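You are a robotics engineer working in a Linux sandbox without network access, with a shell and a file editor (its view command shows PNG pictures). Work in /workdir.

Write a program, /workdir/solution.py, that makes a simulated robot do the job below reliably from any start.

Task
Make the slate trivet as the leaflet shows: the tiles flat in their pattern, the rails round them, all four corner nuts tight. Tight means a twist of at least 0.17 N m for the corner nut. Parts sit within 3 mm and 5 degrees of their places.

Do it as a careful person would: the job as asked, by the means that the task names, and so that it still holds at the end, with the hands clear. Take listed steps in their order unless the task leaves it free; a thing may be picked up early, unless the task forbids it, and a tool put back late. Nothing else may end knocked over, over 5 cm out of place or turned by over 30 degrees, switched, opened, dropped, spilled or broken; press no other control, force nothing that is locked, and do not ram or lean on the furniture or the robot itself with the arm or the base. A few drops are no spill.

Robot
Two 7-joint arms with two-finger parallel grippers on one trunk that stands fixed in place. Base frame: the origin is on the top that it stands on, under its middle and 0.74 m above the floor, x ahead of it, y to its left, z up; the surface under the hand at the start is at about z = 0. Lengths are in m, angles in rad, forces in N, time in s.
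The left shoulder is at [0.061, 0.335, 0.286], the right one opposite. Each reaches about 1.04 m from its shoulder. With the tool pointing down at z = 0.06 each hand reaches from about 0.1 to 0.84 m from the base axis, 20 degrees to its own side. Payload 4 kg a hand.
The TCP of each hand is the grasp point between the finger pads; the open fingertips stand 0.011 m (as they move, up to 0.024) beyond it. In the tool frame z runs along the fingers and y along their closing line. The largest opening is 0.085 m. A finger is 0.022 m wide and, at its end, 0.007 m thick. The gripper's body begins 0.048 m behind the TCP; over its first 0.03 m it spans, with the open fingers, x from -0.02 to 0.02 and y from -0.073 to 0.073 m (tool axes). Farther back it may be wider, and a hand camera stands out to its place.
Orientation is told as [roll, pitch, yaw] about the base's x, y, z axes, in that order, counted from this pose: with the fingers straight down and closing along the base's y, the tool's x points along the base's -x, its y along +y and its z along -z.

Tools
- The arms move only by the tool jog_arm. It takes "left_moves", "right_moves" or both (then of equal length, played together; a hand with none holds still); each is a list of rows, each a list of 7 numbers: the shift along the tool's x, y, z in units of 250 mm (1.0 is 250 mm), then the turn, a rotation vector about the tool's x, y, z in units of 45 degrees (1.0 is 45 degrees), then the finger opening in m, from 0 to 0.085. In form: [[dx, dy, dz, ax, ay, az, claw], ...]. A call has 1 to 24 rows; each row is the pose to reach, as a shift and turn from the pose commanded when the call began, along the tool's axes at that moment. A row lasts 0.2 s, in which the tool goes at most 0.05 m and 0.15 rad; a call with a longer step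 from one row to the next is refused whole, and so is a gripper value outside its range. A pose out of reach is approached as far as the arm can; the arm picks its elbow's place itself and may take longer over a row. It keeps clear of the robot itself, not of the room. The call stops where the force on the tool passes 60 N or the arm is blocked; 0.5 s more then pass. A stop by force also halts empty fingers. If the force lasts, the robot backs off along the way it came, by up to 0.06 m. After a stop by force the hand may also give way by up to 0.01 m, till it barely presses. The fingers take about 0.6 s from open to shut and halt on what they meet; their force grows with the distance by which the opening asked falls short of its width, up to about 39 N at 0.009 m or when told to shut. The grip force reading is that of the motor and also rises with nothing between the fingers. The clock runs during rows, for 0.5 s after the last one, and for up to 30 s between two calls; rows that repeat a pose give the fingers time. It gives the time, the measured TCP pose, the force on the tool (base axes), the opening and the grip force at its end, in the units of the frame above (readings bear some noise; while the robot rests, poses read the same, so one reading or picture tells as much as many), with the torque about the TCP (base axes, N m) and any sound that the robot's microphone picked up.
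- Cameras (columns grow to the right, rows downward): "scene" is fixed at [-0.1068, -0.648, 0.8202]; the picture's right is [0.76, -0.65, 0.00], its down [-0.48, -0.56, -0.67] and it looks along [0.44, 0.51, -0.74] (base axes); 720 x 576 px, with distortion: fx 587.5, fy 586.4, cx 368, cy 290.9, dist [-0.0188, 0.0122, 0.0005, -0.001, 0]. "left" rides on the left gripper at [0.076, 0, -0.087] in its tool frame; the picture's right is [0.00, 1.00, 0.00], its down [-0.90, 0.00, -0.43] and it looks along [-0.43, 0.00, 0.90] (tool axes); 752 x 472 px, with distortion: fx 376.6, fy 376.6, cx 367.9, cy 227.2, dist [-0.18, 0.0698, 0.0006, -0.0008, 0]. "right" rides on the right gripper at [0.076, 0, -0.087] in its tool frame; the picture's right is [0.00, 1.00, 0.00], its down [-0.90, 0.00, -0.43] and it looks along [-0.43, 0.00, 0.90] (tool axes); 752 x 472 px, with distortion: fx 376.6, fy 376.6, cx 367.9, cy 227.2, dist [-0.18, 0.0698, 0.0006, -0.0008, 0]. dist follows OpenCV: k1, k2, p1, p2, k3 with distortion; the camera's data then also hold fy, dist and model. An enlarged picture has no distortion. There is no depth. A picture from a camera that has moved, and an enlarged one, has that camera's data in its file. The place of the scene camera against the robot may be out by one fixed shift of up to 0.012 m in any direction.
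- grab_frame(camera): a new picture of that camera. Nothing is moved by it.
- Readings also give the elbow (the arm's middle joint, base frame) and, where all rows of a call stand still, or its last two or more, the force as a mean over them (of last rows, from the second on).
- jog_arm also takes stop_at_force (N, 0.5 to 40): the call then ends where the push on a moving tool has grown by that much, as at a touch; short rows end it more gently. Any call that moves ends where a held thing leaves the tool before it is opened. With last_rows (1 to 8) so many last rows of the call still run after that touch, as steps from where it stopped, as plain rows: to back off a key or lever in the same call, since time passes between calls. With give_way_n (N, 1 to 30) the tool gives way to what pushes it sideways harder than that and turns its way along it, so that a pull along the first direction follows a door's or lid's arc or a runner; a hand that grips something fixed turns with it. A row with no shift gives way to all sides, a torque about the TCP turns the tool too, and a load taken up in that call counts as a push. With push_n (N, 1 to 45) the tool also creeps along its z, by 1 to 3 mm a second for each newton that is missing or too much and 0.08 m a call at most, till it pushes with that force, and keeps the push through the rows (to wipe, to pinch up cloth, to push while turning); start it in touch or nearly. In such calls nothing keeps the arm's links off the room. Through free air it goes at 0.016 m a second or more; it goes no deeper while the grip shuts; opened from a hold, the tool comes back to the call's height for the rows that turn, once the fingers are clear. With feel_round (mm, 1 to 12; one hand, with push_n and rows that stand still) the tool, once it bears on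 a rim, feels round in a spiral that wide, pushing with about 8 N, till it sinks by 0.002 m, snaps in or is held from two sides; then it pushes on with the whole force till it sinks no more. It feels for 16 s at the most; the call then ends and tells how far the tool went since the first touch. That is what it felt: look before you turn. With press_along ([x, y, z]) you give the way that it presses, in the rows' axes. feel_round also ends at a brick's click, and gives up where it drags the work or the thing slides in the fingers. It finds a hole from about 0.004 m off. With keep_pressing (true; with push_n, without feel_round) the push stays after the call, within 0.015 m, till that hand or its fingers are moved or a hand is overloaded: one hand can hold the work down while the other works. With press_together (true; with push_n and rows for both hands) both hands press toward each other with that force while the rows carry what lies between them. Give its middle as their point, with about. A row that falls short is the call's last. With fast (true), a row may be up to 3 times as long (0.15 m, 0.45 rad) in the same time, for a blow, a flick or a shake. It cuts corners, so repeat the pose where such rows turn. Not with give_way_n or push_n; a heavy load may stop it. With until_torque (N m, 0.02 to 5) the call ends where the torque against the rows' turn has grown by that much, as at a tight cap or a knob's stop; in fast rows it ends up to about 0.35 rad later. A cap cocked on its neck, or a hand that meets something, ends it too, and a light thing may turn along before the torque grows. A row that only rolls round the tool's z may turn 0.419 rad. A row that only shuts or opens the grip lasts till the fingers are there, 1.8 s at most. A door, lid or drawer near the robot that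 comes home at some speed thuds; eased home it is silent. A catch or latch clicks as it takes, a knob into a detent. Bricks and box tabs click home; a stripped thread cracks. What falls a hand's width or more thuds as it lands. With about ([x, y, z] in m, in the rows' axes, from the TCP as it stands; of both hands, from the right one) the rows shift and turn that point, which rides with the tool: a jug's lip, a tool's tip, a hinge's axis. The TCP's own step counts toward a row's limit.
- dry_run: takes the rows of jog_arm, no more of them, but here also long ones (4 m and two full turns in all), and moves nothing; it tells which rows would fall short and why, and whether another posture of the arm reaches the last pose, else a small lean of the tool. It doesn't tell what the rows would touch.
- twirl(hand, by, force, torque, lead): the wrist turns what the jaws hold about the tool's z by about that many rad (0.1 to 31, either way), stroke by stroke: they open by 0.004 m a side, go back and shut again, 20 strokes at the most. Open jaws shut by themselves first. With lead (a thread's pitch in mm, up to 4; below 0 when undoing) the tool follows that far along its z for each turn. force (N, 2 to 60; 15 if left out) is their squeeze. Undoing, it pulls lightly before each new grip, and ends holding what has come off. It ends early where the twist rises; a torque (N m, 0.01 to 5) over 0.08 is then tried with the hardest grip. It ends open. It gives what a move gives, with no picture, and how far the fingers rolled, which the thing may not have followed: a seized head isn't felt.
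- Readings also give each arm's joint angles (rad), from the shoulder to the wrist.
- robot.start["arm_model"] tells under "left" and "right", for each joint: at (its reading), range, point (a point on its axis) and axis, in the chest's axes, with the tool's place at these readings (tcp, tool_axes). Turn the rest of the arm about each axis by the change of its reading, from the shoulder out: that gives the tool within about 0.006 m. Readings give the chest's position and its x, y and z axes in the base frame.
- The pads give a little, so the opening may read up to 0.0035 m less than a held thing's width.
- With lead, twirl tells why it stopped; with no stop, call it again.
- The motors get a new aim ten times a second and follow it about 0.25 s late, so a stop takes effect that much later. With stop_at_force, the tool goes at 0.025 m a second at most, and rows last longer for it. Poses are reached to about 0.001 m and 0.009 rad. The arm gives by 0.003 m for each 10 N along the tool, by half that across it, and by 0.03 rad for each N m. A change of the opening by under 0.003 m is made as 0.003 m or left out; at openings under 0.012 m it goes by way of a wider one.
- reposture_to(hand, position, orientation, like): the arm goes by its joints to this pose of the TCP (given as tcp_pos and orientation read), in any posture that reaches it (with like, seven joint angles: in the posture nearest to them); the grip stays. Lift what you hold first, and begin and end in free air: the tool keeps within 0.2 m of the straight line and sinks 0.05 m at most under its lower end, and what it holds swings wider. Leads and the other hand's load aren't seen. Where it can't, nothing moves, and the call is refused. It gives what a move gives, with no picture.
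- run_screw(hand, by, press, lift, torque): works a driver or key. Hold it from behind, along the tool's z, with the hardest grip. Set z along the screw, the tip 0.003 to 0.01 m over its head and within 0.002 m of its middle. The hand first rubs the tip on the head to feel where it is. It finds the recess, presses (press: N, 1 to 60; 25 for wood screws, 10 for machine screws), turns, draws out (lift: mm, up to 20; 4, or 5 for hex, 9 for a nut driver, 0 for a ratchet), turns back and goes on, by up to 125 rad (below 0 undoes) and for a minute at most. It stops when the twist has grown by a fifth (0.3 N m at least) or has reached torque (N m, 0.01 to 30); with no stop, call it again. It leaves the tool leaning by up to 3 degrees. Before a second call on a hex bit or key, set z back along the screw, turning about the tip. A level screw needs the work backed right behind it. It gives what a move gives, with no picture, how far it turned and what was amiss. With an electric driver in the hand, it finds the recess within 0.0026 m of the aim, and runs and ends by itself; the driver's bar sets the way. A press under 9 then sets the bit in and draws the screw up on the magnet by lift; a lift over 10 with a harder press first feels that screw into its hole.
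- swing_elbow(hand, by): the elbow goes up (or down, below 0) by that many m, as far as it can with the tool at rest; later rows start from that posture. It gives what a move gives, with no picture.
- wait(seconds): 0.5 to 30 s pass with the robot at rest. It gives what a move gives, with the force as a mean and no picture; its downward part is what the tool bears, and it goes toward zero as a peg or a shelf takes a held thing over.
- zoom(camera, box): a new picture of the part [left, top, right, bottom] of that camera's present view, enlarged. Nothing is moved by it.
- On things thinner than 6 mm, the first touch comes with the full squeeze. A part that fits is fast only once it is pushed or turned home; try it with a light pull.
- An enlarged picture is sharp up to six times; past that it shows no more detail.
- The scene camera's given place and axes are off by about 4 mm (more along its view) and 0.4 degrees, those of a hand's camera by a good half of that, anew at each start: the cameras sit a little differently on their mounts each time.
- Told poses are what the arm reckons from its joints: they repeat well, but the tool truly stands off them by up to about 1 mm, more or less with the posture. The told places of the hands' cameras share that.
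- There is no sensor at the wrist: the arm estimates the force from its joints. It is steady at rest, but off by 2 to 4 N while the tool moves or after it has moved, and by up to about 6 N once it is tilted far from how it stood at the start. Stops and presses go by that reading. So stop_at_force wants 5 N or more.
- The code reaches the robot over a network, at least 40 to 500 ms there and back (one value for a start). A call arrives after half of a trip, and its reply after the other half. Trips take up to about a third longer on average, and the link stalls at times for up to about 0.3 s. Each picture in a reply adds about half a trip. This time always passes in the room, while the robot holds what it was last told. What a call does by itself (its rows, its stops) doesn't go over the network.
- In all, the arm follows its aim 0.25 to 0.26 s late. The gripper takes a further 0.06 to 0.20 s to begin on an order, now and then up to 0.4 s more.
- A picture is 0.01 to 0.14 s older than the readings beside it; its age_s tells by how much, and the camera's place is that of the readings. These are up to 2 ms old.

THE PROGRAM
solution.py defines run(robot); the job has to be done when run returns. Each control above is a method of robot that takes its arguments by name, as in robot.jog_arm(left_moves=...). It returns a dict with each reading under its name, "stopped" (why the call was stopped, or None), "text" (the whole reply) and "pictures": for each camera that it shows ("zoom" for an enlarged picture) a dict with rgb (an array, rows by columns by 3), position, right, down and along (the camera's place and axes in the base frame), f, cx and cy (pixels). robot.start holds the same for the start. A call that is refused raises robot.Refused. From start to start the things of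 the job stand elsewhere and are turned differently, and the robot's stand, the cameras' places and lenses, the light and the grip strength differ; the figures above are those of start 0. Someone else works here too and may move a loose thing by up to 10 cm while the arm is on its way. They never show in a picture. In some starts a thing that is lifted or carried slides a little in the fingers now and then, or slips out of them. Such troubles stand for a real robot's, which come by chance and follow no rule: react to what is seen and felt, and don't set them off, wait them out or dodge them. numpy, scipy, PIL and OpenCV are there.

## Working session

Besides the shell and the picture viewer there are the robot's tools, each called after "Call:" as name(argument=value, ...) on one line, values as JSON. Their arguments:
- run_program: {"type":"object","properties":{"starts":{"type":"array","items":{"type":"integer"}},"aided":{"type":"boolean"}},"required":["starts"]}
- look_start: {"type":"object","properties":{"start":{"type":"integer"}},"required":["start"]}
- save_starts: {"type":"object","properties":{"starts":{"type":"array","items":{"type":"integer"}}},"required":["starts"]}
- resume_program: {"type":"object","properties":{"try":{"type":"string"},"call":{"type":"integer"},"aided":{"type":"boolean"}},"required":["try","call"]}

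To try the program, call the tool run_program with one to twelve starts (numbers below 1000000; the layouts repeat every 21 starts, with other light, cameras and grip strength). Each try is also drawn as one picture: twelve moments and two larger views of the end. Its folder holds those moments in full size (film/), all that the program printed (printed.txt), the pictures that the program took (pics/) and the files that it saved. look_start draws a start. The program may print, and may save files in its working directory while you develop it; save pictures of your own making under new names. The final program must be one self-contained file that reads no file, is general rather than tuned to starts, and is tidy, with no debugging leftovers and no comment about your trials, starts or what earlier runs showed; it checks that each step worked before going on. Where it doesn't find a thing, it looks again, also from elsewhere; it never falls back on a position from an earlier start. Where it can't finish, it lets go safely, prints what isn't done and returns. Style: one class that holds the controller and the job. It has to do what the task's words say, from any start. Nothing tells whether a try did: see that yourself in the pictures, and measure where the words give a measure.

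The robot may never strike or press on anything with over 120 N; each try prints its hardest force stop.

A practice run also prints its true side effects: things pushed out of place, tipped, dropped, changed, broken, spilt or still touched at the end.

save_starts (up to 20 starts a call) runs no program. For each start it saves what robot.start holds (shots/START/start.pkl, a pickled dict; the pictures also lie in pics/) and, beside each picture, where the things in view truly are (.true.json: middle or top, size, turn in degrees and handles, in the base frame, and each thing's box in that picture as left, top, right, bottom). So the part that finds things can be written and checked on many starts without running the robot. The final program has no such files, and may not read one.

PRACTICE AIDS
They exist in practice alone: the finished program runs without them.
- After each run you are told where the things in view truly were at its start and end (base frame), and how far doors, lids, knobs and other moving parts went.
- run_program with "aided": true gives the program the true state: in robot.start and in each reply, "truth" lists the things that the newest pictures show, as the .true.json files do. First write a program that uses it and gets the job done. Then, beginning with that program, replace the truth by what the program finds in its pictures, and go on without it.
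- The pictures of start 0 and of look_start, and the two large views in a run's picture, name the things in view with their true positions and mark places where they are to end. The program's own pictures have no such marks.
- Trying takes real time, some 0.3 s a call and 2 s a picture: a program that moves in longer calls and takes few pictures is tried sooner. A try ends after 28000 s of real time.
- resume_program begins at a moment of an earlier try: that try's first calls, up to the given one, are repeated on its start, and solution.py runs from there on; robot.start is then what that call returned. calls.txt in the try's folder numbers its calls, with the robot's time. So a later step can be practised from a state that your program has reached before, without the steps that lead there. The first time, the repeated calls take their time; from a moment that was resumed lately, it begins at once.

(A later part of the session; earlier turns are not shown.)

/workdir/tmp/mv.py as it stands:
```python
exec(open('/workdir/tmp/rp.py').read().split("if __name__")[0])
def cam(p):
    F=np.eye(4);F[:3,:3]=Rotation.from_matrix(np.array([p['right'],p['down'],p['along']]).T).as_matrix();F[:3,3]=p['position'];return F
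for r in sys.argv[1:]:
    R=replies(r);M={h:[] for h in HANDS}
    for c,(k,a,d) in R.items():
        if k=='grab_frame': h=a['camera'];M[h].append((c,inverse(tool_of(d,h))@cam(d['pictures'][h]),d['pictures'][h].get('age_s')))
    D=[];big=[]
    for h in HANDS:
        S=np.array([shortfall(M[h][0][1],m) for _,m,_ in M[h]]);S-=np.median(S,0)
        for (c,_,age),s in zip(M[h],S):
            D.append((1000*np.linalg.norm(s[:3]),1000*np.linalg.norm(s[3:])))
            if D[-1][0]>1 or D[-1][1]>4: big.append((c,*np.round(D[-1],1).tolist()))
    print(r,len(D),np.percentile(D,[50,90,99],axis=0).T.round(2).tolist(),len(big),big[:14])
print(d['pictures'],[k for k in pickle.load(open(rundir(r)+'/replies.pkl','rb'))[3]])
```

```bash
cd /workdir && sed -n 660,995p src/e_job.py
```

```text
                    return self.lay(arm, seats[seat], target)
        frames, onward = self.spots(load.name, seats)
        costs, tools = self.handling(arm, load.name, frames, ways)
        costs = (costs + self.approach_cost(arm, tools))[:, 0] + np.minimum(onward, 100)[:, None]
        if not np.isfinite(costs.min()):
            raise RuntimeError(f"there is no place to put the {load.name} down")
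        spot, turn = np.unravel_index(costs.argmin(), costs.shape)
        load.grip = ways[0, turn]
        return self.put_down(arm, frames[spot])

    def put_down(self, arm, frame):
        goal = frame @ arm.load.grip
        self.travel(arm, raised(goal, LOOK_HEIGHT))
        self.notice(self.look(arm), frame[:2, 3], 0.15)
        if gaps([body(arm.load.name, frame)], self.clutter())[0] < 0.02:
            raise RuntimeError("the place on the table isn't free")
        self.move(arm, raised(goal, 0.03))
        self.lower(arm, goal[2, 3] - 0.001, 7)
        self.release(arm, frame)

    def lay(self, arm, seat, target):
        """Set a held part down on the board."""
        load, sort, tile = arm.load, KINDS[seat.name], seat.name.endswith("tile")
        self.travel(arm, raised(self.board @ target, TRAVEL_HEIGHT + 0.002 - BOARD_HEIGHT - target[2, 3]) @ load.grip)
        view = self.look(arm)
        self.check_load(arm, view)
        self.locate_board(view, self.load_solids(arm))
        target = self.landing(seat, load.grip)
        if target is None:
            raise RuntimeError(f"there is no room to set the {seat.name} down")
        dither = self.dice.normal(size=3) * (0.0005, 0.0005, 0.003) * (load.tries > 1)
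        goal = self.board @ target @ pose(dither[0], dither[1], 0, dither[2]) @ load.grip
        clear = (RAIL_HEIGHT if tile else STUD_HEIGHT) + 0.005 - target[2, 3]
        self.settle(arm, raised(goal, clear), 0.0005 if tile else 0.00035, 0.007 if tile else 0.004 if sort.period else 0.1)
        self.lower(arm, goal[2, 3] + sort.release - 0.002 * (seat.name == "nut"), 8 if sort.period else 6)
        if seat.name == "nut" and 0.003 < self.tool(arm)[2, 3] - goal[2, 3] - sort.release < 0.011:
            self.jog(arm, [[0, 0, 0, 0, 0, 0, arm.claw]] * 2, push_n=8, feel_round=2)
        short = self.tool(arm)[2, 3] - goal[2, 3] - sort.release
        if short > 0.003:
            self.move(arm, raised(goal, clear))
            if seat.name == "short rail" and short < TILE_HEIGHT and load.tries > 1:
                for other in self.laid_parts():
                    if KINDS[other.name] is END_KIND and other.frame[0, 3] * seat.frame[0, 3] > 0:
                        self.reopen(other)
            raise RuntimeError(f"the {seat.name} stopped {1000 * short:.0f} mm above its place")
        self.release(arm, raised(self.board @ target, sort.release * (seat.name == "nut")))

    def reopen(self, seat):
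        """Count a laid part as loose again."""
        self.loose.append(loose_part(seat.name, self.board @ seat.laid))
        seat.laid, seat.done = None, False

    def look_closely(self, part):
        arm, _, lookout = self.plan_touch(part, np.zeros(3))
        self.travel(arm, part.frame @ lookout, DRAG_OPENING)
        return self.find_near(arm, part)

    def shove(self, arm, path, goal):
        """Go along a level path against a light load, and make up for what the arm yields."""
        self.inspected = False
        self.play(arm, path)
        for _ in range(2):
            missing = shortfall(self.tool(arm), goal)[:2]
            if np.hypot(*missing) > 0.0006:
                self.move(arm, pose(*missing) @ arm.aim)

    def drag(self, part, shift):
        """Slide a part by pressing the fingertips on its top."""
        arm, touch, lookout = self.plan_touch(part, shift)
        part.slides += 1
        touch = part.frame @ touch
        self.travel(arm, raised(touch, 0.008), DRAG_OPENING)
        if not self.lower(arm, touch[2, 3] - 0.005, 6) or abs(self.tool(arm)[2, 3] - touch[2, 3]) > 0.004:
            self.move(arm, raised(touch, 0.04))
            self.find_near(arm, part)
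            raise RuntimeError(f"the top of the {part.name} isn't felt where it should be")
        start = raised(arm.aim, -PRESS_DEPTH)
        self.shove(arm, [start] + self.line(start, pose(*shift) @ start, 0.008), pose(*shift) @ self.tool(arm))
        before, part.frame = part.frame, pose(*shift) @ part.frame
        above = raised(arm.aim, 0.025)
        self.play(arm, [above] + self.line(above, part.frame @ lookout))
        self.find_near(arm, part, [pose(*share * shift) @ before for share in (0.75, 0.5, 0.25, 0)])

    def push_home(self, part, seat):
        """Push an end tile in by its outer side, with both fingers, so that it comes to lie square."""
        outward = self.board @ pose(yaw=np.pi * (seat.frame[0, 3] < 0))
        corners = carry(inverse(outward) @ part.frame, END.body.corners)
        x, y = np.abs(seat.frame[0, 3]), seat.frame[1, 3] * np.sign(seat.frame[0, 3])
        first = pose(corners[:, 0].max() + FINGER_HALF + 0.004, corners[:, 1].mean(), 0.004)
        last = pose(x + END_HALF_X + FINGER_HALF - 0.0003 * min(part.slides + 1, 4), y + 0.0007 * (y > 0), 0.004)
        tips = TOOL_DOWN @ pose(z=-tip_length(PUSH_OPENING))
        options = np.array([[outward @ place @ tips for place in (first @ turn, last @ turn, pose(x, y, 0.06) @ turn @ pose(0.035))]
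                            for turn in (pose(), pose(yaw=np.pi))]).swapaxes(0, 1)
        arm, index = self.easiest(self.arms, options, PUSH_OPENING)
        start, goal, lookout = options[:, index]
        part.slides += 1
        self.travel(arm, raised(start, RAIL_HEIGHT + 0.002), PUSH_OPENING)
        if self.lower(arm, start[2, 3]) and self.tool(arm)[2, 3] > start[2, 3] + 0.003:
            raise RuntimeError(f"the fingers met something on the way down beside the {part.name}")
        self.shove(arm, self.line(arm.aim, goal, 0.005), goal)
        before, part.frame = part.frame, nearest_turn(part.name, self.board @ seat.frame, part.frame)
        clear = pose(*0.004 * outward[:2, 0]) @ arm.aim
        self.play(arm, [clear, raised(clear, 0.03)] + self.line(raised(clear, 0.03), lookout))
        self.find_near(arm, part, [before])

    def misplacement(self, part, seat):
        """A part's pose on the board, the shifts and turns that it lacks, and how far it juts into a short rail's way."""
        local = nearest_turn(part.name, inverse(self.board) @ part.frame, seat.frame)
        jut = np.abs(carry(local, KINDS[part.name].shape.body.corners)[:, 0]).max() - FIELD_X + 0.0005
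        return local, shortfall(local, seat.frame), jut

    def slide_to_seat(self, part, seat):
        """Count a part as laid if it is on its seat, or slide it there; tells whether either could be done."""
        (local, missing, jut), tile = self.misplacement(part, seat), part.name.endswith("tile")
        distance, height = np.hypot(*missing[:2]), -missing[2] - THREAD_LENGTH / 2 * (part.name == "nut")
        end_tile = KINDS[part.name] is END_KIND
        if abs(height) > (0.005 if part.name == "nut" else 0.002) or np.abs(missing[3:]).max() > (0.1 if end_tile else 0.06):
            return False
        unsquared = end_tile and part.slides < 5 and (jut > 0 or not part.slides or abs(missing[5]) > 0.04)
        if not unsquared and abs(missing[5]) < 0.06 and distance < (min(0.0009 + 0.0003 * part.slides, 0.0019) if tile else 0.0025):
            seat.laid, seat.done = pose(*local[:2, 3], seat.frame[2, 3], heading(local)), part.name != "nut"
            self.forget(part)
            self.say(f"{part.name} laid, {1000 * distance:.1f} mm and {np.degrees(abs(missing[5])):.1f} degrees off")
            return True
        shift = (self.board[:3, :3] @ missing[:3]) * (1, 1, 0)
        course = body(part.name, raised(self.board @ seat.frame, 0.002))
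        if not tile or part.slides > 7 or distance > 0.07:
            return False
        if distance > 0.004 and not free_ways(course, self.clutter(part), -0.85 * shift[None])[0]:
            return False
        if unsquared and abs(missing[1]) < 0.002 + 0.3 * abs(missing[0]):
            self.push_home(part, seat)
        else:
            self.drag(part, shift)
        return True

    def inspect(self):
        """Look at the whole assembly from above; tiles that don't seem to be on their seats have to be seen to again."""
        arm = self.overlook(0.14)
        view = self.look(arm)
        self.locate_board(view)
        for seat in self.laid_parts():
            if seat.name.endswith("tile"):
                result = fit(view, top_face(KINDS[seat.name].shape), self.board @ seat.laid,
                             (0.0015, 0.0015, 0.0002, 0, 0, 0.03), self.clutter(seat))
                local, missing, jut = self.misplacement(loose_part(seat.name, result.frame), seat)
                found = result.share > 0.6 and hue_fit(view, seat.name, result.frame) > 0.4
                seat.laid = levelled(local, 0) if found else seat.laid
                if not found or np.hypot(*missing[:2]) > 0.002 or abs(missing[5]) > 0.06 or jut > 0.0005:
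                    self.say(f"the {seat.name} needs a closer look")
                    self.reopen(seat)
        self.inspected = True

    def stroke_range(self, seat):
        """The arm, and the rolls between which it can turn a nut without coming near anything."""
        options, middle = [], (self.board @ seat.frame)[:3, 3] + (0, 0, NUT_COLLAR + tip_length(KINDS["nut"].width))
        for arm in self.arms:
            stations = np.tile(stations_of(arm, pose(*middle) @ TOOL_DOWN), (27, 1))
            stations[:, ROLL] = np.linspace(-2.6, 2.6, 27)
            tools = tools_at(arm, stations)
            costs = self.effort(arm, np.stack([tools, raised(tools, 0.04)]), 0.036).max(0)
            for low, high in itertools.combinations(range(27), 2):
                if 4 <= high - low <= 20:
                    cost = costs[low:high + 1].max() + 150 / (high - low) + 5 * (arm is not self.active)
                    options.append((cost, arm, stations[high], 0.2 * (high - low)))
        cost, arm, station, span = min(options, key=lambda option: option[0])
        if not np.isfinite(cost):
            raise RuntimeError("no hand can turn this nut")
        return arm, station, span

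    def nut_height(self, arm, seat):
        """Look at a nut on its stud: where the stud is, and how far the nut stands above the rail."""
        view = self.look(arm)
        self.locate_board(view, [body("nut", raised(self.board @ seat.frame, rise)) for rise in (0, THREAD_LENGTH)])
        results = [fit(view, NUT, raised(self.board @ seat.frame, rise), (0.0003, 0.0003, 0.002, 0, 0, 0)) for rise in (0, 0.003, 0.006)]
        best = max(results, key=lambda result: result.share)
        if best.share < 0.5:
            seat.laid, self.lost = None, Item(name="nut", frame=self.board @ seat.frame)
            raise RuntimeError("the nut isn't on its stud")
        return best.frame[:3, 3], (inverse(self.board @ seat.frame) @ best.frame)[2, 3]

    def twirl(self, arm, start, by, torque):
        """Turn a nut by one stroke from a station; tells whether the twist rose to this torque."""
        shift, back = (inverse(arm.aim) @ tools_at(arm, start))[:3, 3], self.station(arm)[ROLL] - start[ROLL]
        self.jog(arm, [[*shift, 0, 0, roll, arm.claw] for roll in np.linspace(0, back, 1 + int(np.ceil(abs(back) / ROW_ROLL)))])
        stopped = self.call("twirl", hand=arm.hand, by=by, torque=torque, force=40, lead=1000 * THREAD_PITCH)["stopped"]
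        self.reckon(arm)
        if self.read(arm, "opening") < KINDS["nut"].width:
            raise RuntimeError("the fingers lost the nut")
        return "torque asked" in str(stopped)

    def tighten(self, seat):
        """Run a nut down its stud, then tighten it by torque."""
        arm, start, span = self.stroke_range(seat)
        tool = tools_at(arm, start)
        self.travel(arm, raised(tool, 0.04), KINDS["nut"].width + 0.011)
        stroke = follow(arm, self.read(arm, "joint angles"), [tool @ pose(yaw=turn) for turn in np.linspace(0, span, 20)])
        if not self.make_way(self.other(arm), arm_balls(arm, stroke, self.cover(arm)).reshape(-1, 4)):
            raise RuntimeError("the other arm is in the way of turning the nut")
        tool[:2, 3] = self.nut_height(arm, seat)[0][:2]
        self.settle(arm, raised(tool, 0.02), 0.0005, 0.1)
        if self.lower(arm, tool[2, 3]) and self.tool(arm)[2, 3] > tool[2, 3] + 0.003:
            raise RuntimeError("the fingers met something on the way down to the nut")
        start, felt = stations_of(arm, tool), False
        for _ in range(2 + int(1.3 * THREAD_LENGTH / THREAD_PITCH * TURN / span)):
            # A weak grip slips before the firm torque is reached; the snug one then confirms that the nut stands.
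            felt = self.twirl(arm, start, span, SNUG_TORQUE) and any(
                self.twirl(arm, start, 0.8, torque) for torque in (FIRM_TORQUE, SNUG_TORQUE))
            if felt:
                break
        self.lift(arm, 0.04)
        height = self.nut_height(arm, seat)[1]
        seat.rounds += 1
        seat.done = (felt or seat.rounds > 1) and height < THREAD_LENGTH / 2
        if not seat.done:
            raise RuntimeError(f"the nut isn't tight yet ({1000 * height:.1f} mm above the rail)")
        self.say("nut tight" if felt else "nut as tight as the hardest grip gets it")

    # ------------------------------------------------------------ the job

    def advance(self):
        """Do the next thing that the leaflet asks for."""
        seats = next(filter(None, ([seat for seat in step if not seat.done] for step in self.steps)), [])
        name = seats[0].name if seats else None
        if self.board_in_doubt:
            return self.find_board_again()
        for arm in self.arms:
            if arm.load:
                return self.deliver(arm, arm.load.name == name)
        if self.lost:
            lost, self.lost = self.lost, None
            return self.survey([lost.name], lost.frame[:2, 3], 0.15, 4, 0.2)
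        for seat in seats:
            if seat.laid is not None:
                return self.tighten(seat)
        parts = list(filter(self.on_board, self.known(name)))
        if name in ("short rail", None) and not parts and not self.inspected:
            return self.inspect()
        for part in parts:
            if part.distance == np.inf:
                return self.look_closely(part)
        for part, seat in sorted(itertools.product(parts, seats), key=lambda pair: np.hypot(*self.misplacement(*pair)[1][:2])):
            if self.slide_to_seat(part, seat):
                return None
        if not self.known(name):
            self.survey([name], self.board[:2, 3], 0.55, 10)
            if not self.known(name):
                raise RuntimeError(f"no {name} can be found")
        parts = parts or self.known(name)
        plan = self.plan_pick(parts, seats) or self.plan_pick(parts, seats, True)
        if plan and plan.part.reaches < 4 and plan.cost < 45 + 10 * plan.part.slides:
            return self.pick(plan)
        part = plan.part if plan else parts[self.dice.integers(len(parts))]
        part.reaches = 0
        return self.look_closely(part) and self.drag(part, self.better_place(part, seats))

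    def progress(self):
        """How many parts are done, and one more once all of them have been inspected."""
        done = [seat.done for seat in self.seats]
        return sum(done) + (all(done) and self.inspected)

    def take_stock(self):
        """After a mishap: lift the hands clear, and open those that hold nothing."""
        self.call("wait", seconds=0.5)
        for arm in self.arms:
            if not arm.load and self.read(arm, "grip_force") > 5:
                self.set_claw(arm, self.read(arm, "opening") + 0.008)
            rise = TRAVEL_HEIGHT - lowest(self.balls(arm))
            if rise > 0.005:
                self.lift(arm, rise)
            self.straighten(arm, 0.55 if arm.load else 0.35)

    def persist(self, action, finished, most_mishaps=12):
        """Repeat an action till it has got somewhere, taking stock after each mishap."""
        mishaps, shaken = 0, False
        for _ in range(60):
            if finished():
                return
            try:
                if shaken:
                    shaken = False
                    self.take_stock()
                action()
            except (RuntimeError, self.robot.Refused) as mishap:
                self.say(mishap)
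                mishaps, shaken = mishaps + 1, True
                if mishaps > most_mishaps:
                    break
        raise RuntimeError("too much has gone wrong with this step")

    def prepare(self):
        """Calibrate the cameras, make sure of the leaflet's place and find the parts."""
        views = {}

        def next_camera():
            if self.board_in_doubt:
                self.find_board_again()
            arm = next(arm for arm in self.arms if arm.hand not in views)
            views[arm.hand] = self.calibrate(arm)

        self.persist(next_camera, lambda: len(views) == len(self.arms))
        leaflet, support = fit_together(sum(views.values(), []), PAGE, self.leaflet, (0.005, 0.002, 0.004, 0.008, 0.02, 0.01),
                                        PAGE_MOUNTING)
        self.leaflet = leaflet if support > 40 else self.leaflet
        surveys = []
        self.persist(lambda: surveys.append(self.survey(KINDS, self.board[:2, 3], 0.55, 8)), lambda: surveys)

    def finish(self):
        """Leave the hands empty and clear of the work."""
        self.take_stock()
        for arm in self.arms:
            if arm.load:
                self.deliver(arm, False)
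            if lowest(self.balls(arm)) < 0.12:
                self.lift(arm, 0.07)

    def work(self):
        try:
            self.find_room()
            self.prepare()
            for count in range(len(self.seats) + 1):
                self.persist(self.advance, lambda: self.progress() > count)
        except (RuntimeError, self.robot.Refused) as reason:
            self.say(f"giving up: {reason}")
        try:
            self.finish()
        except (RuntimeError, self.robot.Refused) as reason:
            self.say(f"the hands could not be cleared: {reason}")
        undone = [seat.name for seat in self.seats if not seat.done]
        self.say(f"not done: {', '.join(undone)}" if undone else "the trivet is finished")


def run(robot):
    TrivetMaker(robot).work()
```

```bash
cd /workdir && grep -H "slipped" runs/0*/printed.txt | cut -c1-160; cat tmp/cs.py; cat tmp/devrun.py; cat tmp/rp.py
```

```text
runs/021_start15/printed.txt:  180.0 s  [76] the orange tile slipped out of the right hand
runs/021_start15/printed.txt:  363.6 s  [183] the beige tile slipped out of the right hand
runs/021_start2/printed.txt:  152.0 s  [62] the long rail slipped out of the right hand
# helpers for stored cases
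exec(open('/workdir/tmp/rp.py').read().split("if __name__")[0])
RS={}
def cases(kind,runs=None):
    for f in sorted(glob.glob('/workdir/tmp/cases/*.pkl')):
        if runs and os.path.basename(f)[:-4] not in runs: continue
        for b in pickle.load(open(f,'rb')):
            d=pickle.loads(b)
            if d['kind']==kind: yield d
def setup(d):
    if d['run'] not in RS: RS.clear();RS[d['run']]=replies(d['run'])
    j=Dev.__new__(Dev);vars(j).update(d['state']);arm=j.arms[HANDS.index(d['hand'])]
    r=withpics(RS[d['run']][d['call']][2]);FITS.clear()
    return j,arm,j.view_of(r['pictures'][d['hand']],arm)
def crop(v,res,text,k=2,w=190,h=140):
    p=project(v,res[0].frame[:3,3]).astype(int);keep=v.rgb;v.rgb=255*(v.rgb/255)**.6
    x0,y0=np.clip(p[0]-w,0,752-2*w),np.clip(p[1]-h,0,472-2*h)
    im=np.ascontiguousarray(draw(v,res,k,(x0,y0,x0+2*w,y0+2*h)));v.rgb=keep;cv2.putText(im,text,(4,20),0,.6,(255,255,0),2);return im
import pickle, os, json, time, traceback


class Dev(TrivetMaker):
    count = 0
    log = None

    def call(self, control, **arguments):
        self.count += 1
        reply = super().call(control, **arguments)
        slim = {k: v for k, v in reply.items() if k != "pictures"}
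        slim["pictures"] = {c: {k: v for k, v in p.items() if k != "rgb"} for c, p in reply.get("pictures", {}).items()}
        with open("replies.pkl", "ab") as f:
            pickle.dump((self.count, control, arguments, slim), f)
        return reply

    def say(self, text):
        super().say(f"[{self.count}] {text}")

    def checkpoint(self):
        state = {k: v for k, v in vars(self).items() if k != "robot"}
        state["readings"] = {k: v for k, v in self.readings.items() if k not in ("pictures", "truth")}
        os.makedirs("state", exist_ok=True)
        pickle.dump(state, open(f"state/{self.count}.pkl", "wb"))

    def advance(self):
        self.checkpoint()
        return super().advance()


def run(robot):
    if "arm_model" in robot.start and robot.start["clock"] < 0.01:
        return Dev(robot).work()
    job = Dev.__new__(Dev)
    vars(job).update(pickle.load(open(open("/workdir/tmp/resume.txt").read().strip(), "rb")))
    job.robot = robot
    job.readings.update(robot.start)
    job.find_room = job.prepare = lambda: None
    job.work()
exec(open('/workdir/tmp/dev.py').read())
exec(compile(open(SRC+'/e_job.py').read(),'e_job.py','exec'))
def rundir(r): return glob.glob(f'/workdir/runs/{int(r):03d}_*' if str(r).isdigit() else '/workdir/runs/%03d_start%s'%(int(r.split('_')[0]),r.split('_')[1]))[0]
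def replies(r):
    out={};last={};f=open(rundir(r)+'/replies.pkl','rb')
    while True:
        try: c,k,a,d=pickle.load(f);last={**last,**d};out[c]=(k,a,last)
        except EOFError: break
    pics=[p for p in sorted(glob.glob(rundir(r)+'/pics/*.png'),key=lambda p:int(os.path.basename(p).split('_')[0])) if not os.path.basename(p).startswith('000')]
    grabs=[(c,cam) for c in out for cam in out[c][2]['pictures']]
    for (c,cam),p in zip(grabs[::-1],pics[::-1]): out[c][2]['pictures'][cam]['file']=p
    return out
def withpics(d):
    d=dict(d);d['pictures']={c:{**p,'rgb':np.array(Image.open(p['file']).convert('RGB'))} for c,p in d['pictures'].items()};return d
def listing(R,a,b):
    for c in range(a,b+1):
        if c not in R: continue
        k,arg,d=R[c];h=arg.get('hand') or arg.get('camera') or ('left' if 'left_moves' in arg else 'right');h=h if h in HANDS else 'left'
        rows=arg.get(h+'_moves',[]);o={x:y for x,y in arg.items() if 'moves' not in x and x not in('hand','camera','like','position','orientation')}
        print(c,'%.1f'%d['clock'],k[:4],h[0],len(rows),o or '',show(tool_of(d,h)@TOOL_DOWN),'op %.4f gf %.0f'%(d[h+'_opening'],d[h+'_grip_force']),'F',np.round(d[h+'_ft_force'],1),'Tz %.2f'%d[h+'_torque'][2],d['stopped'] or '',[os.path.basename(p.get('file','')) for p in d['pictures'].values()] or '')
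class Dev(TrivetMaker): pass
import __main__
__main__.Dev=Dev
class Replay:
    class Refused(Exception): pass
    class Diverged(BaseException): pass
    def __init__(s,R,count,strict=True): s.R=R;s.count=count;s.strict=strict
    def __getattr__(s,k):
        def f(**a):
            s.count+=1
            if s.count not in s.R or s.R[s.count][0]!=k: raise s.Diverged(s.count)
            return withpics(s.R[s.count][2])
        return f
def state(r,c,cls=None):
    cs=sorted(int(os.path.basename(p)[:-4]) for p in glob.glob(rundir(r)+'/state/*.pkl'));c=max(x for x in cs if x<=c)
    j=(cls or Dev).__new__(cls or Dev);vars(j).update(pickle.load(open(rundir(r)+f'/state/{c}.pkl','rb')));return j
def replay(r,c,R=None,cls=None):
    j=state(r,c,cls);j.robot=Replay(R or replies(r),j.count);return j
def step(j):
    try: j.advance()
    except RuntimeError as e: print('mishap',e)
    except Replay.Diverged as e: print('diverged at',e)
FITS=[]
_fit=fit
def fit(view,model,frame,slack,blockers=()):
    r=_fit(view,model,frame,slack,blockers);FITS.append((view,model,r,frame));return r
if __name__=='__main__' and len(sys.argv)==4 and sys.argv[0].endswith('rp.py'): listing(replies(sys.argv[1]),int(sys.argv[2]),int(sys.argv[3]))
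```

```bash
cd /workdir && cat tmp/mv4.py; cat tmp/e_spot.py; cat tmp/dev.py | head -80
```

```text
exec(open('/workdir/tmp/mv.py').read().split("for r in sys")[0])
for r in sys.argv[1:]:
    R=replies(r);j=state(r,min(int(os.path.basename(p)[:-4]) for p in glob.glob(rundir(r)+'/state/*.pkl')))
    for arm in j.arms:
        h=arm.hand;G=[(c,d) for c,(k,a,d) in R.items() if k=='grab_frame' and a['camera']==h]
        T=np.array([tool_of(d,h) for c,d in G]);C=np.array([cam(d['pictures'][h]) for c,d in G])
        def res(x):
            P=T@(MOUNT0@screw(x[:6]));P[:,:3,3]+=x[6:9];P[:,:3,:3]=Rotation.from_rotvec(x[9:]).as_matrix()@P[:,:3,:3]
            return 1000*shortfall(P,C)
        b=least_squares(lambda x:np.r_[res(x).ravel(),x*300],np.zeros(12),loss='soft_l1',x_scale=.001).x
        seen=[];B=levelled(j.board,BOARD_HEIGHT)
        for c,d in G[:4]:
            j.readings.update(d);v=j.view_of(withpics(d)['pictures'][h],arm);f=fit(v,BOARD,B,(.002,.002,.002,.005,.005,.01))
            if f.share>.5: f.good&=f.edges[:,13]==LINE;seen.append((v,f))
        def mis(x):
            for v,_ in seen: v.frame=v.told@screw(x[:6])
            Q=B.copy();Q[:2,3]+=x[6:8];Q[:3,:3]=Rotation.from_rotvec(x[8:]).as_matrix()@Q[:3,:3]
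            return np.concatenate([misses(v,f,Q) for v,f in seen]+[x*30])
        s=least_squares(mis,np.zeros(11),x_scale=.001,loss='soft_l1').x
        print(r,h,len(G),len(seen),'b',(1000*b[6:]).round(1),'board shift',(1000*s[6:8]).round(2),'tilt',(1000*s[8:]).round(1),'mount',(1000*s[:6]).round(1))
        FITS.clear()
exec(open('/workdir/tmp/cs.py').read())
ims=[];rows=[]
for d in cases('spot',sys.argv[1:]):
    j,arm,v=setup(d);p=d['part'];ok=j.spot(v,p,d['guesses']);r=next((f[2] for f in FITS if f[2].frame is p.frame),max((f[2] for f in FITS),key=lambda r:r.share))
    ch=unscrew(inverse(d['old'])@p.frame);tag=f"{d['run']}:{d['call']} {p.name}"
    rows.append((r.share,r.whole,j.on_board(p),'tile' in p.name))
    if not ok or r.share<.75 or (d['ok'] and np.hypot(*ch[:2])>.0007):
        print(tag,'old',d['ok'],'new',ok,'sh %.2f wh %.2f hue %.2f'%(r.share,r.whole,hue_fit(v,p.name,r.frame)),'change',(1000*ch[:3]).round(1),show(inverse(j.board)@r.frame) if j.on_board(p) else '',flush=True)
        ims.append(crop(v,[r],tag,2,125,100))
rows=np.array(rows)
for on in (0,1):
    for t in (0,1): x=rows[(rows[:,2]==on)&(rows[:,3]==t)];print(on,t,len(x),np.percentile(x[:,0],[0,5,25,50]).round(2),np.percentile(x[:,1],[0,5,25,50]).round(2))
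sheet(ims[:16],4);sheet(ims[16:32] or ims,4,'tmp/b.png')
import sys,pickle,json,time,glob,os
from PIL import Image
SRC=os.environ.get('SRC','/workdir/src')
for f in sorted(glob.glob(SRC+'/[a-d]_*.py')): exec(compile(open(f).read(),f,'exec'))
np.set_printoptions(precision=4,suppress=True,linewidth=200)
_mv=make_view
def make_view(p,frame=None):
    v=_mv(p,frame);v.rgb=np.asarray(p['rgb'],np.float32);return v
def ld(run,n): return pickle.load(open(f'/workdir/runs/{run}/{n}.pkl','rb'))
def tool_of(d,h):
    T=np.eye(4);T[:3,:3]=Rotation.from_euler('xyz',d[h+'_orientation']).as_matrix();T=T@TOOL_DOWN;T[:3,3]=d[h+'_tcp_pos'];return T
MOUNT0=np.eye(4);MOUNT0[:3,:3]=Rotation.from_matrix(np.array([[0,1,0],[-.9026,0,-.4305],[-.4305,0,.9026]]).T).as_matrix();MOUNT0[:3,3]=[.076,0,-.087]
def hview(p,mount=MOUNT0,h=None):
    h=h or p.get('hand','left');T=tool_of(p['state'],h);v=make_view(p,T@mount);block_fingers(v,T,p['state'][h+'_opening']);v.tool=T;return v
def draw(view,fits,k=2,crop=None):
    im=view.rgb.copy();im[view.blocked>0]=im[view.blocked>0]*.7+[0,0,70]
    im=cv2.resize(im.clip(0,255).astype(np.uint8),None,fx=k,fy=k,interpolation=cv2.INTER_CUBIC)
    for r in fits:
        if not hasattr(r,'edges'): continue
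        for e,g,o in zip(r.edges,r.good,r.outline):
            a,b=(project(view,carry(r.frame,[e[:3]-e[3:6]*e[6]*.6,e[:3]+e[3:6]*e[6]*.6]))+.5)*k-.5
            cv2.line(im,tuple((a*16).round().astype(int)),tuple((b*16).round().astype(int)),((0,255,0) if o else (0,200,255)) if g else (255,0,0),1,cv2.LINE_AA,4)
    if crop is not None: im=im[crop[1]*k:crop[3]*k,crop[0]*k:crop[2]*k]
    return im
def sheet(ims,cols,name='/workdir/tmp/a.png'):
    H=max(i.shape[0] for i in ims);W=max(i.shape[1] for i in ims)
    ims=[np.pad(i,((0,H-i.shape[0]),(0,W-i.shape[1]),(0,0))) for i in ims]
    while len(ims)%cols: ims.append(ims[0]*0)
    Image.fromarray(np.vstack([np.hstack(ims[i:i+cols]) for i in range(0,len(ims),cols)])).save(name)
def show(T): 
    s=unscrew(T);return '[%.1f %.1f %.1f | %.2f %.2f %.2f]'%(*(s[:3]*1000),*np.degrees(Rotation.from_matrix(T[:3,:3]).as_euler('xyz')))
def tpose(t):
    T=pose(*t['centre'][:2],t['foot_top_z'][0],np.radians(t['yaw']))
    if 'board' in t['name']: return raised(T,BOARD_HEIGHT)
    if 'beige' in t['name']: c=CORNER_MIDDLE-(CORNER_LEG-CORNER_CLIP)/2;return T@pose(c,c)
    return T
def tkind(t):
    w=t['name'].split();return t['name'] if 'rail' in t['name'] else 'nut' if 'nut' in w else w[0]+' '+w[-1]
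def start(s): return pickle.load(open(f'/workdir/shots/{s}/start.pkl','rb'))
def truth(s):
    out={}
    for c in ('scene','left','right'):
        j=json.load(open(f'/workdir/shots/{s}/pics/000_{c}.true.json'));j=j if isinstance(j,list) else j['things']
        for t in j: out[(t['name'],*t['centre'])]=t
    return list(out.values())
```

```bash
cd /workdir && python tmp/rp.py 21_15 70 84; python tmp/rp.py 21_15 176 190; python tmp/rp.py 21_2 56 68; cut -c1-150 runs/021_start15/printed.txt | head -60
```

```text
70 169.6 jog_ l 14  [374.9 380.3 372.9 | 0.00 -0.17 -102.27] op 0.0852 gf 0 F [ 1.2 -0.6 -0.5] Tz 0.00  
71 172.4 jog_ r 9  [250.4 95.4 92.3 | -0.40 -0.29 -0.40] op 0.0784 gf 0 F [-0.1 -1.  -0.1] Tz 0.09  
72 172.4 grab r 0  [250.4 95.4 92.3 | -0.40 -0.29 -0.40] op 0.0784 gf 0 F [-0.1 -1.  -0.1] Tz 0.09  ['095_right.png']
73 174.4 jog_ r 2  [250.6 94.7 44.2 | -0.11 0.00 -0.40] op 0.0644 gf 0 F [-1.  -0.7  0.6] Tz 0.16  
74 176.2 jog_ r 5 {'stop_at_force': 8} [250.7 94.9 23.6 | -0.11 -0.11 -0.40] op 0.0644 gf 0 F [-0.4 -1.3  1.6] Tz 0.28  
75 178.1 jog_ r 1  [250.8 95.0 23.7 | -0.11 -0.11 -0.40] op 0.0484 gf 25 F [-0.5 -1.4  1.6] Tz 0.28  
76 180.0 jog_ r 9  [355.4 34.3 87.6 | 0.00 0.29 -22.52] op 0.0060 gf 3 F [-1.7 -1.3 -0.2] Tz 0.15 stopped in row 6 (right hand): the held thing left the tool; the commanded pose is now the measured one 
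77 181.3 wait r 0 {'seconds': 0.5} [355.7 34.2 87.6 | 0.00 0.29 -22.52] op 0.0000 gf 20 F [-0.7 -1.6  0.1] Tz 0.23  
78 182.5 jog_ r 1  [355.7 34.2 87.6 | 0.00 0.29 -22.52] op 0.0080 gf 0 F [-0.7 -1.6  0.1] Tz 0.21  
79 184.5 jog_ r 5  [306.0 21.9 200.3 | 0.11 0.40 -56.49] op 0.0852 gf 0 F [-1.9 -2.1 -0.3] Tz 0.09  
80 184.5 grab r 0  [306.0 21.9 200.3 | 0.11 0.40 -56.49] op 0.0852 gf 0 F [-1.9 -2.1 -0.3] Tz 0.09  ['104_right.png']
81 188.2 jog_ r 6  [304.5 68.6 93.6 | -0.23 -0.11 -96.60] op 0.0780 gf 0 F [-0.3 -1.   0.6] Tz 0.23  
82 188.2 grab r 0  [304.5 68.6 93.6 | -0.23 -0.11 -96.60] op 0.0780 gf 0 F [-0.3 -1.   0.6] Tz 0.23  ['106_right.png']
83 190.3 jog_ r 2  [305.1 68.7 44.8 | -0.29 -0.11 -96.60] op 0.0640 gf 0 F [-0.8 -2.   0.3] Tz 0.19  
84 192.1 jog_ r 5 {'stop_at_force': 8} [304.8 69.4 23.4 | -0.23 -0.11 -96.60] op 0.0640 gf 0 F [-1.  -0.3  0.6] Tz 0.15  
176 344.7 jog_ l 10  [323.1 219.8 304.8 | 0.11 0.00 151.83] op 0.0144 gf 0 F [ 4.7 -2.7 -0.3] Tz 0.03  
177 350.5 jog_ r 24  [735.9 -164.4 113.7 | -3.72 -12.32 130.00] op 0.0756 gf 0 F [0.6 0.1 0.1] Tz 0.20  
178 351.9 jog_ r 3  [732.4 -269.1 96.8 | 0.00 -14.50 120.61] op 0.0756 gf 0 F [-0.3 -1.9  0.3] Tz 0.18  
179 351.9 grab r 0  [732.4 -269.1 96.8 | 0.00 -14.50 120.61] op 0.0756 gf 0 F [-0.3 -1.9  0.3] Tz 0.18  ['214_right.png']
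180 353.8 jog_ r 2  [732.1 -270.2 48.3 | 0.11 -14.38 120.61] op 0.0608 gf 0 F [-1.3 -1.4 -0.2] Tz 0.16  
181 355.6 jog_ r 5 {'stop_at_force': 8} [732.3 -270.3 26.3 | 0.11 -14.38 120.61] op 0.0608 gf 0 F [-1.5 -1.8 -0.7] Tz -0.03  
182 357.5 jog_ r 1  [732.3 -270.3 26.6 | 0.23 -14.38 120.61] op 0.0452 gf 25 F [-1.3 -1.8 -0.7] Tz -0.05  
183 363.6 jog_ r 24  [536.3 133.4 187.1 | -10.60 0.52 -130.98] op 0.0000 gf 20 F [ 0.4 -1.9 -0.4] Tz 0.10 stopped in row 21 (right hand): the held thing left the tool; the commanded pose is now the measured one 
184 364.9 wait r 0 {'seconds': 0.5} [536.4 133.4 187.2 | -10.49 0.52 -130.98] op 0.0000 gf 20 F [ 0.2 -1.8 -0.1] Tz 0.10  
185 366.3 jog_ r 1  [536.4 133.4 187.1 | -10.49 0.52 -130.98] op 0.0080 gf 0 F [ 0.2 -1.8 -0.1] Tz 0.07  
186 369.4 jog_ l 10  [471.7 489.0 312.4 | 0.11 0.11 -164.61] op 0.0144 gf 0 F [ 2.3 -1.1  0.6] Tz -0.04  
187 372.4 jog_ r 11  [381.2 129.1 200.2 | 0.11 0.11 -56.38] op 0.0852 gf 0 F [-1.   0.   2.1] Tz 0.01  
188 372.4 grab r 0  [381.2 129.1 200.2 | 0.11 0.11 -56.38] op 0.0852 gf 0 F [-1.   0.   2.1] Tz 0.01  ['224_right.png']
189 376.3 jog_ r 8  [469.6 219.0 93.3 | -0.11 -0.29 -115.11] op 0.0752 gf 0 F [-1.2 -1.6  2.2] Tz 0.03  
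190 376.3 grab r 0  [469.6 219.0 93.3 | -0.11 -0.29 -115.11] op 0.0752 gf 0 F [-1.2 -1.6  2.2] Tz 0.03  ['226_right.png']
56 139.6 grab r 0  [182.9 82.2 279.9 | 0.17 -0.17 -38.10] op 0.0852 gf 0 F [-0.3 -0.9  0.9] Tz 0.03  ['072_right.png']
57 144.2 jog_ r 7  [256.3 32.2 98.4 | -0.11 -0.17 -88.41] op 0.0564 gf 0 F [0.1 0.2 0.1] Tz 0.00  
58 144.2 grab r 0  [256.3 32.2 98.4 | -0.11 -0.17 -88.41] op 0.0564 gf 0 F [0.1 0.2 0.1] Tz 0.00  ['075_right.png']
59 146.6 jog_ r 2  [255.9 32.1 50.4 | 0.00 -0.29 -88.18] op 0.0424 gf 0 F [ 0.3 -0.7  0.8] Tz 0.12  
60 148.3 jog_ r 5 {'stop_at_force': 8} [255.9 31.8 28.7 | 0.00 -0.29 -88.18] op 0.0424 gf 0 F [ 0.  -1.2  0.1] Tz -0.02  
61 149.6 jog_ r 1  [255.9 31.8 28.8 | 0.00 -0.17 -88.81] op 0.0260 gf 33 F [-0.3 -1.1  0.4] Tz 0.00  
62 152.0 jog_ r 9  [415.9 60.9 93.5 | -0.11 -0.11 -91.50] op 0.0000 gf 26 F [0.7 0.1 0. ] Tz 0.00 stopped in row 8 (right hand): the held thing left the tool; the commanded pose is now the measured one 
63 153.2 wait r 0 {'seconds': 0.5} [415.8 60.8 93.4 | -0.17 -0.11 -91.50] op 0.0000 gf 26 F [ 0.5  0.3 -0.2] Tz 0.00  
64 156.5 repo l 0  [358.2 295.5 298.0 | 0.00 0.00 133.10] op 0.0852 gf 0 F [-0.1  2.2  0.4] Tz -0.12  
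65 157.6 jog_ r 1  [415.7 60.8 93.4 | -0.17 -0.11 -91.50] op 0.0081 gf 0 F [ 0.5  0.2 -0.3] Tz -0.01  
66 159.6 jog_ r 5  [306.3 22.5 200.2 | 0.40 0.00 -56.26] op 0.0852 gf 0 F [1.1 0.5 0.7] Tz 0.06  
67 159.6 grab r 0  [306.3 22.5 200.2 | 0.40 0.00 -56.26] op 0.0852 gf 0 F [1.1 0.5 0.7] Tz 0.06  ['085_right.png']
68 163.5 jog_ r 6  [255.8 -11.3 98.7 | 0.00 -0.29 -101.18] op 0.0560 gf 0 F [0.4 0.6 0.5] Tz 0.09  
  147.1 s  [56] long rail laid, 1.3 mm and 0.1 degrees off
  165.4 s  [69] long rail laid, 0.8 mm and 0.2 degrees off
  180.0 s  [76] the orange tile slipped out of the right hand
  202.6 s  [92] orange tile laid, 0.9 mm and 0.8 degrees off
  227.0 s  [109] orange tile laid, 0.7 mm and 0.6 degrees off
  259.8 s  [129] green tile laid, 1.0 mm and 0.4 degrees off
  308.1 s  [156] green tile laid, 0.5 mm and 0.2 degrees off
  336.7 s  [174] beige tile laid, 0.2 mm and 0.1 degrees off
  336.7 s  [174] the right hand has no clear way
  363.6 s  [183] the beige tile slipped out of the right hand
  398.9 s  [206] beige tile laid, 0.9 mm and 0.2 degrees off
  458.1 s  [240] beige tile laid, 1.0 mm and 0.2 degrees off
  499.7 s  [267] beige tile laid, 0.4 mm and 0.0 degrees off
  535.5 s  [289] black tile laid, 0.1 mm and 0.1 degrees off
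  576.5 s  [314] black tile laid, 1.1 mm and 0.3 degrees off
  612.4 s  [334] grey tile laid, 1.1 mm and 0.1 degrees off
  621.9 s  [340] the top of the grey tile isn't felt where it should be
  669.6 s  [369] grey tile laid, 0.5 mm and 0.0 degrees off
  696.4 s  [388] short rail laid, 1.2 mm and 0.3 degrees off
  698.8 s  [390] the black tile needs a closer look
  708.9 s  [399] black tile laid, 0.5 mm and 0.3 degrees off
  726.5 s  [413] short rail laid, 0.4 mm and 0.0 degrees off
  742.1 s  [425] nut laid, 0.3 mm and 0.0 degrees off
  922.2 s  [457] nut tight
  960.6 s  [473] nut laid, 2.4 mm and 0.0 degrees off
  977.7 s  [479] the nut isn't on its stud
 1012.2 s  [503] the nut stopped 13 mm above its place
 1025.6 s  [515] the nut stopped 14 mm above its place
 1039.1 s  [527] the nut stopped 13 mm above its place
 1053.1 s  [539] the nut stopped 17 mm above its place
 1080.8 s  [561] the nut stopped 12 mm above its place
 1094.1 s  [573] the nut stopped 14 mm above its place
 1107.5 s  [585] the nut stopped 15 mm above its place
 1121.2 s  [597] the nut stopped 16 mm above its place
 1150.5 s  [621] the nut stopped 14 mm above its place
 1158.0 s  [628] the nut stopped 14 mm above its place
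 1171.4 s  [640] the nut stopped 15 mm above its place
 1184.8 s  [652] the nut stopped 16 mm above its place
 1184.8 s  [652] giving up: too much has gone wrong with this step
 1198.0 s  [662] not done: nut, nut, nut
```

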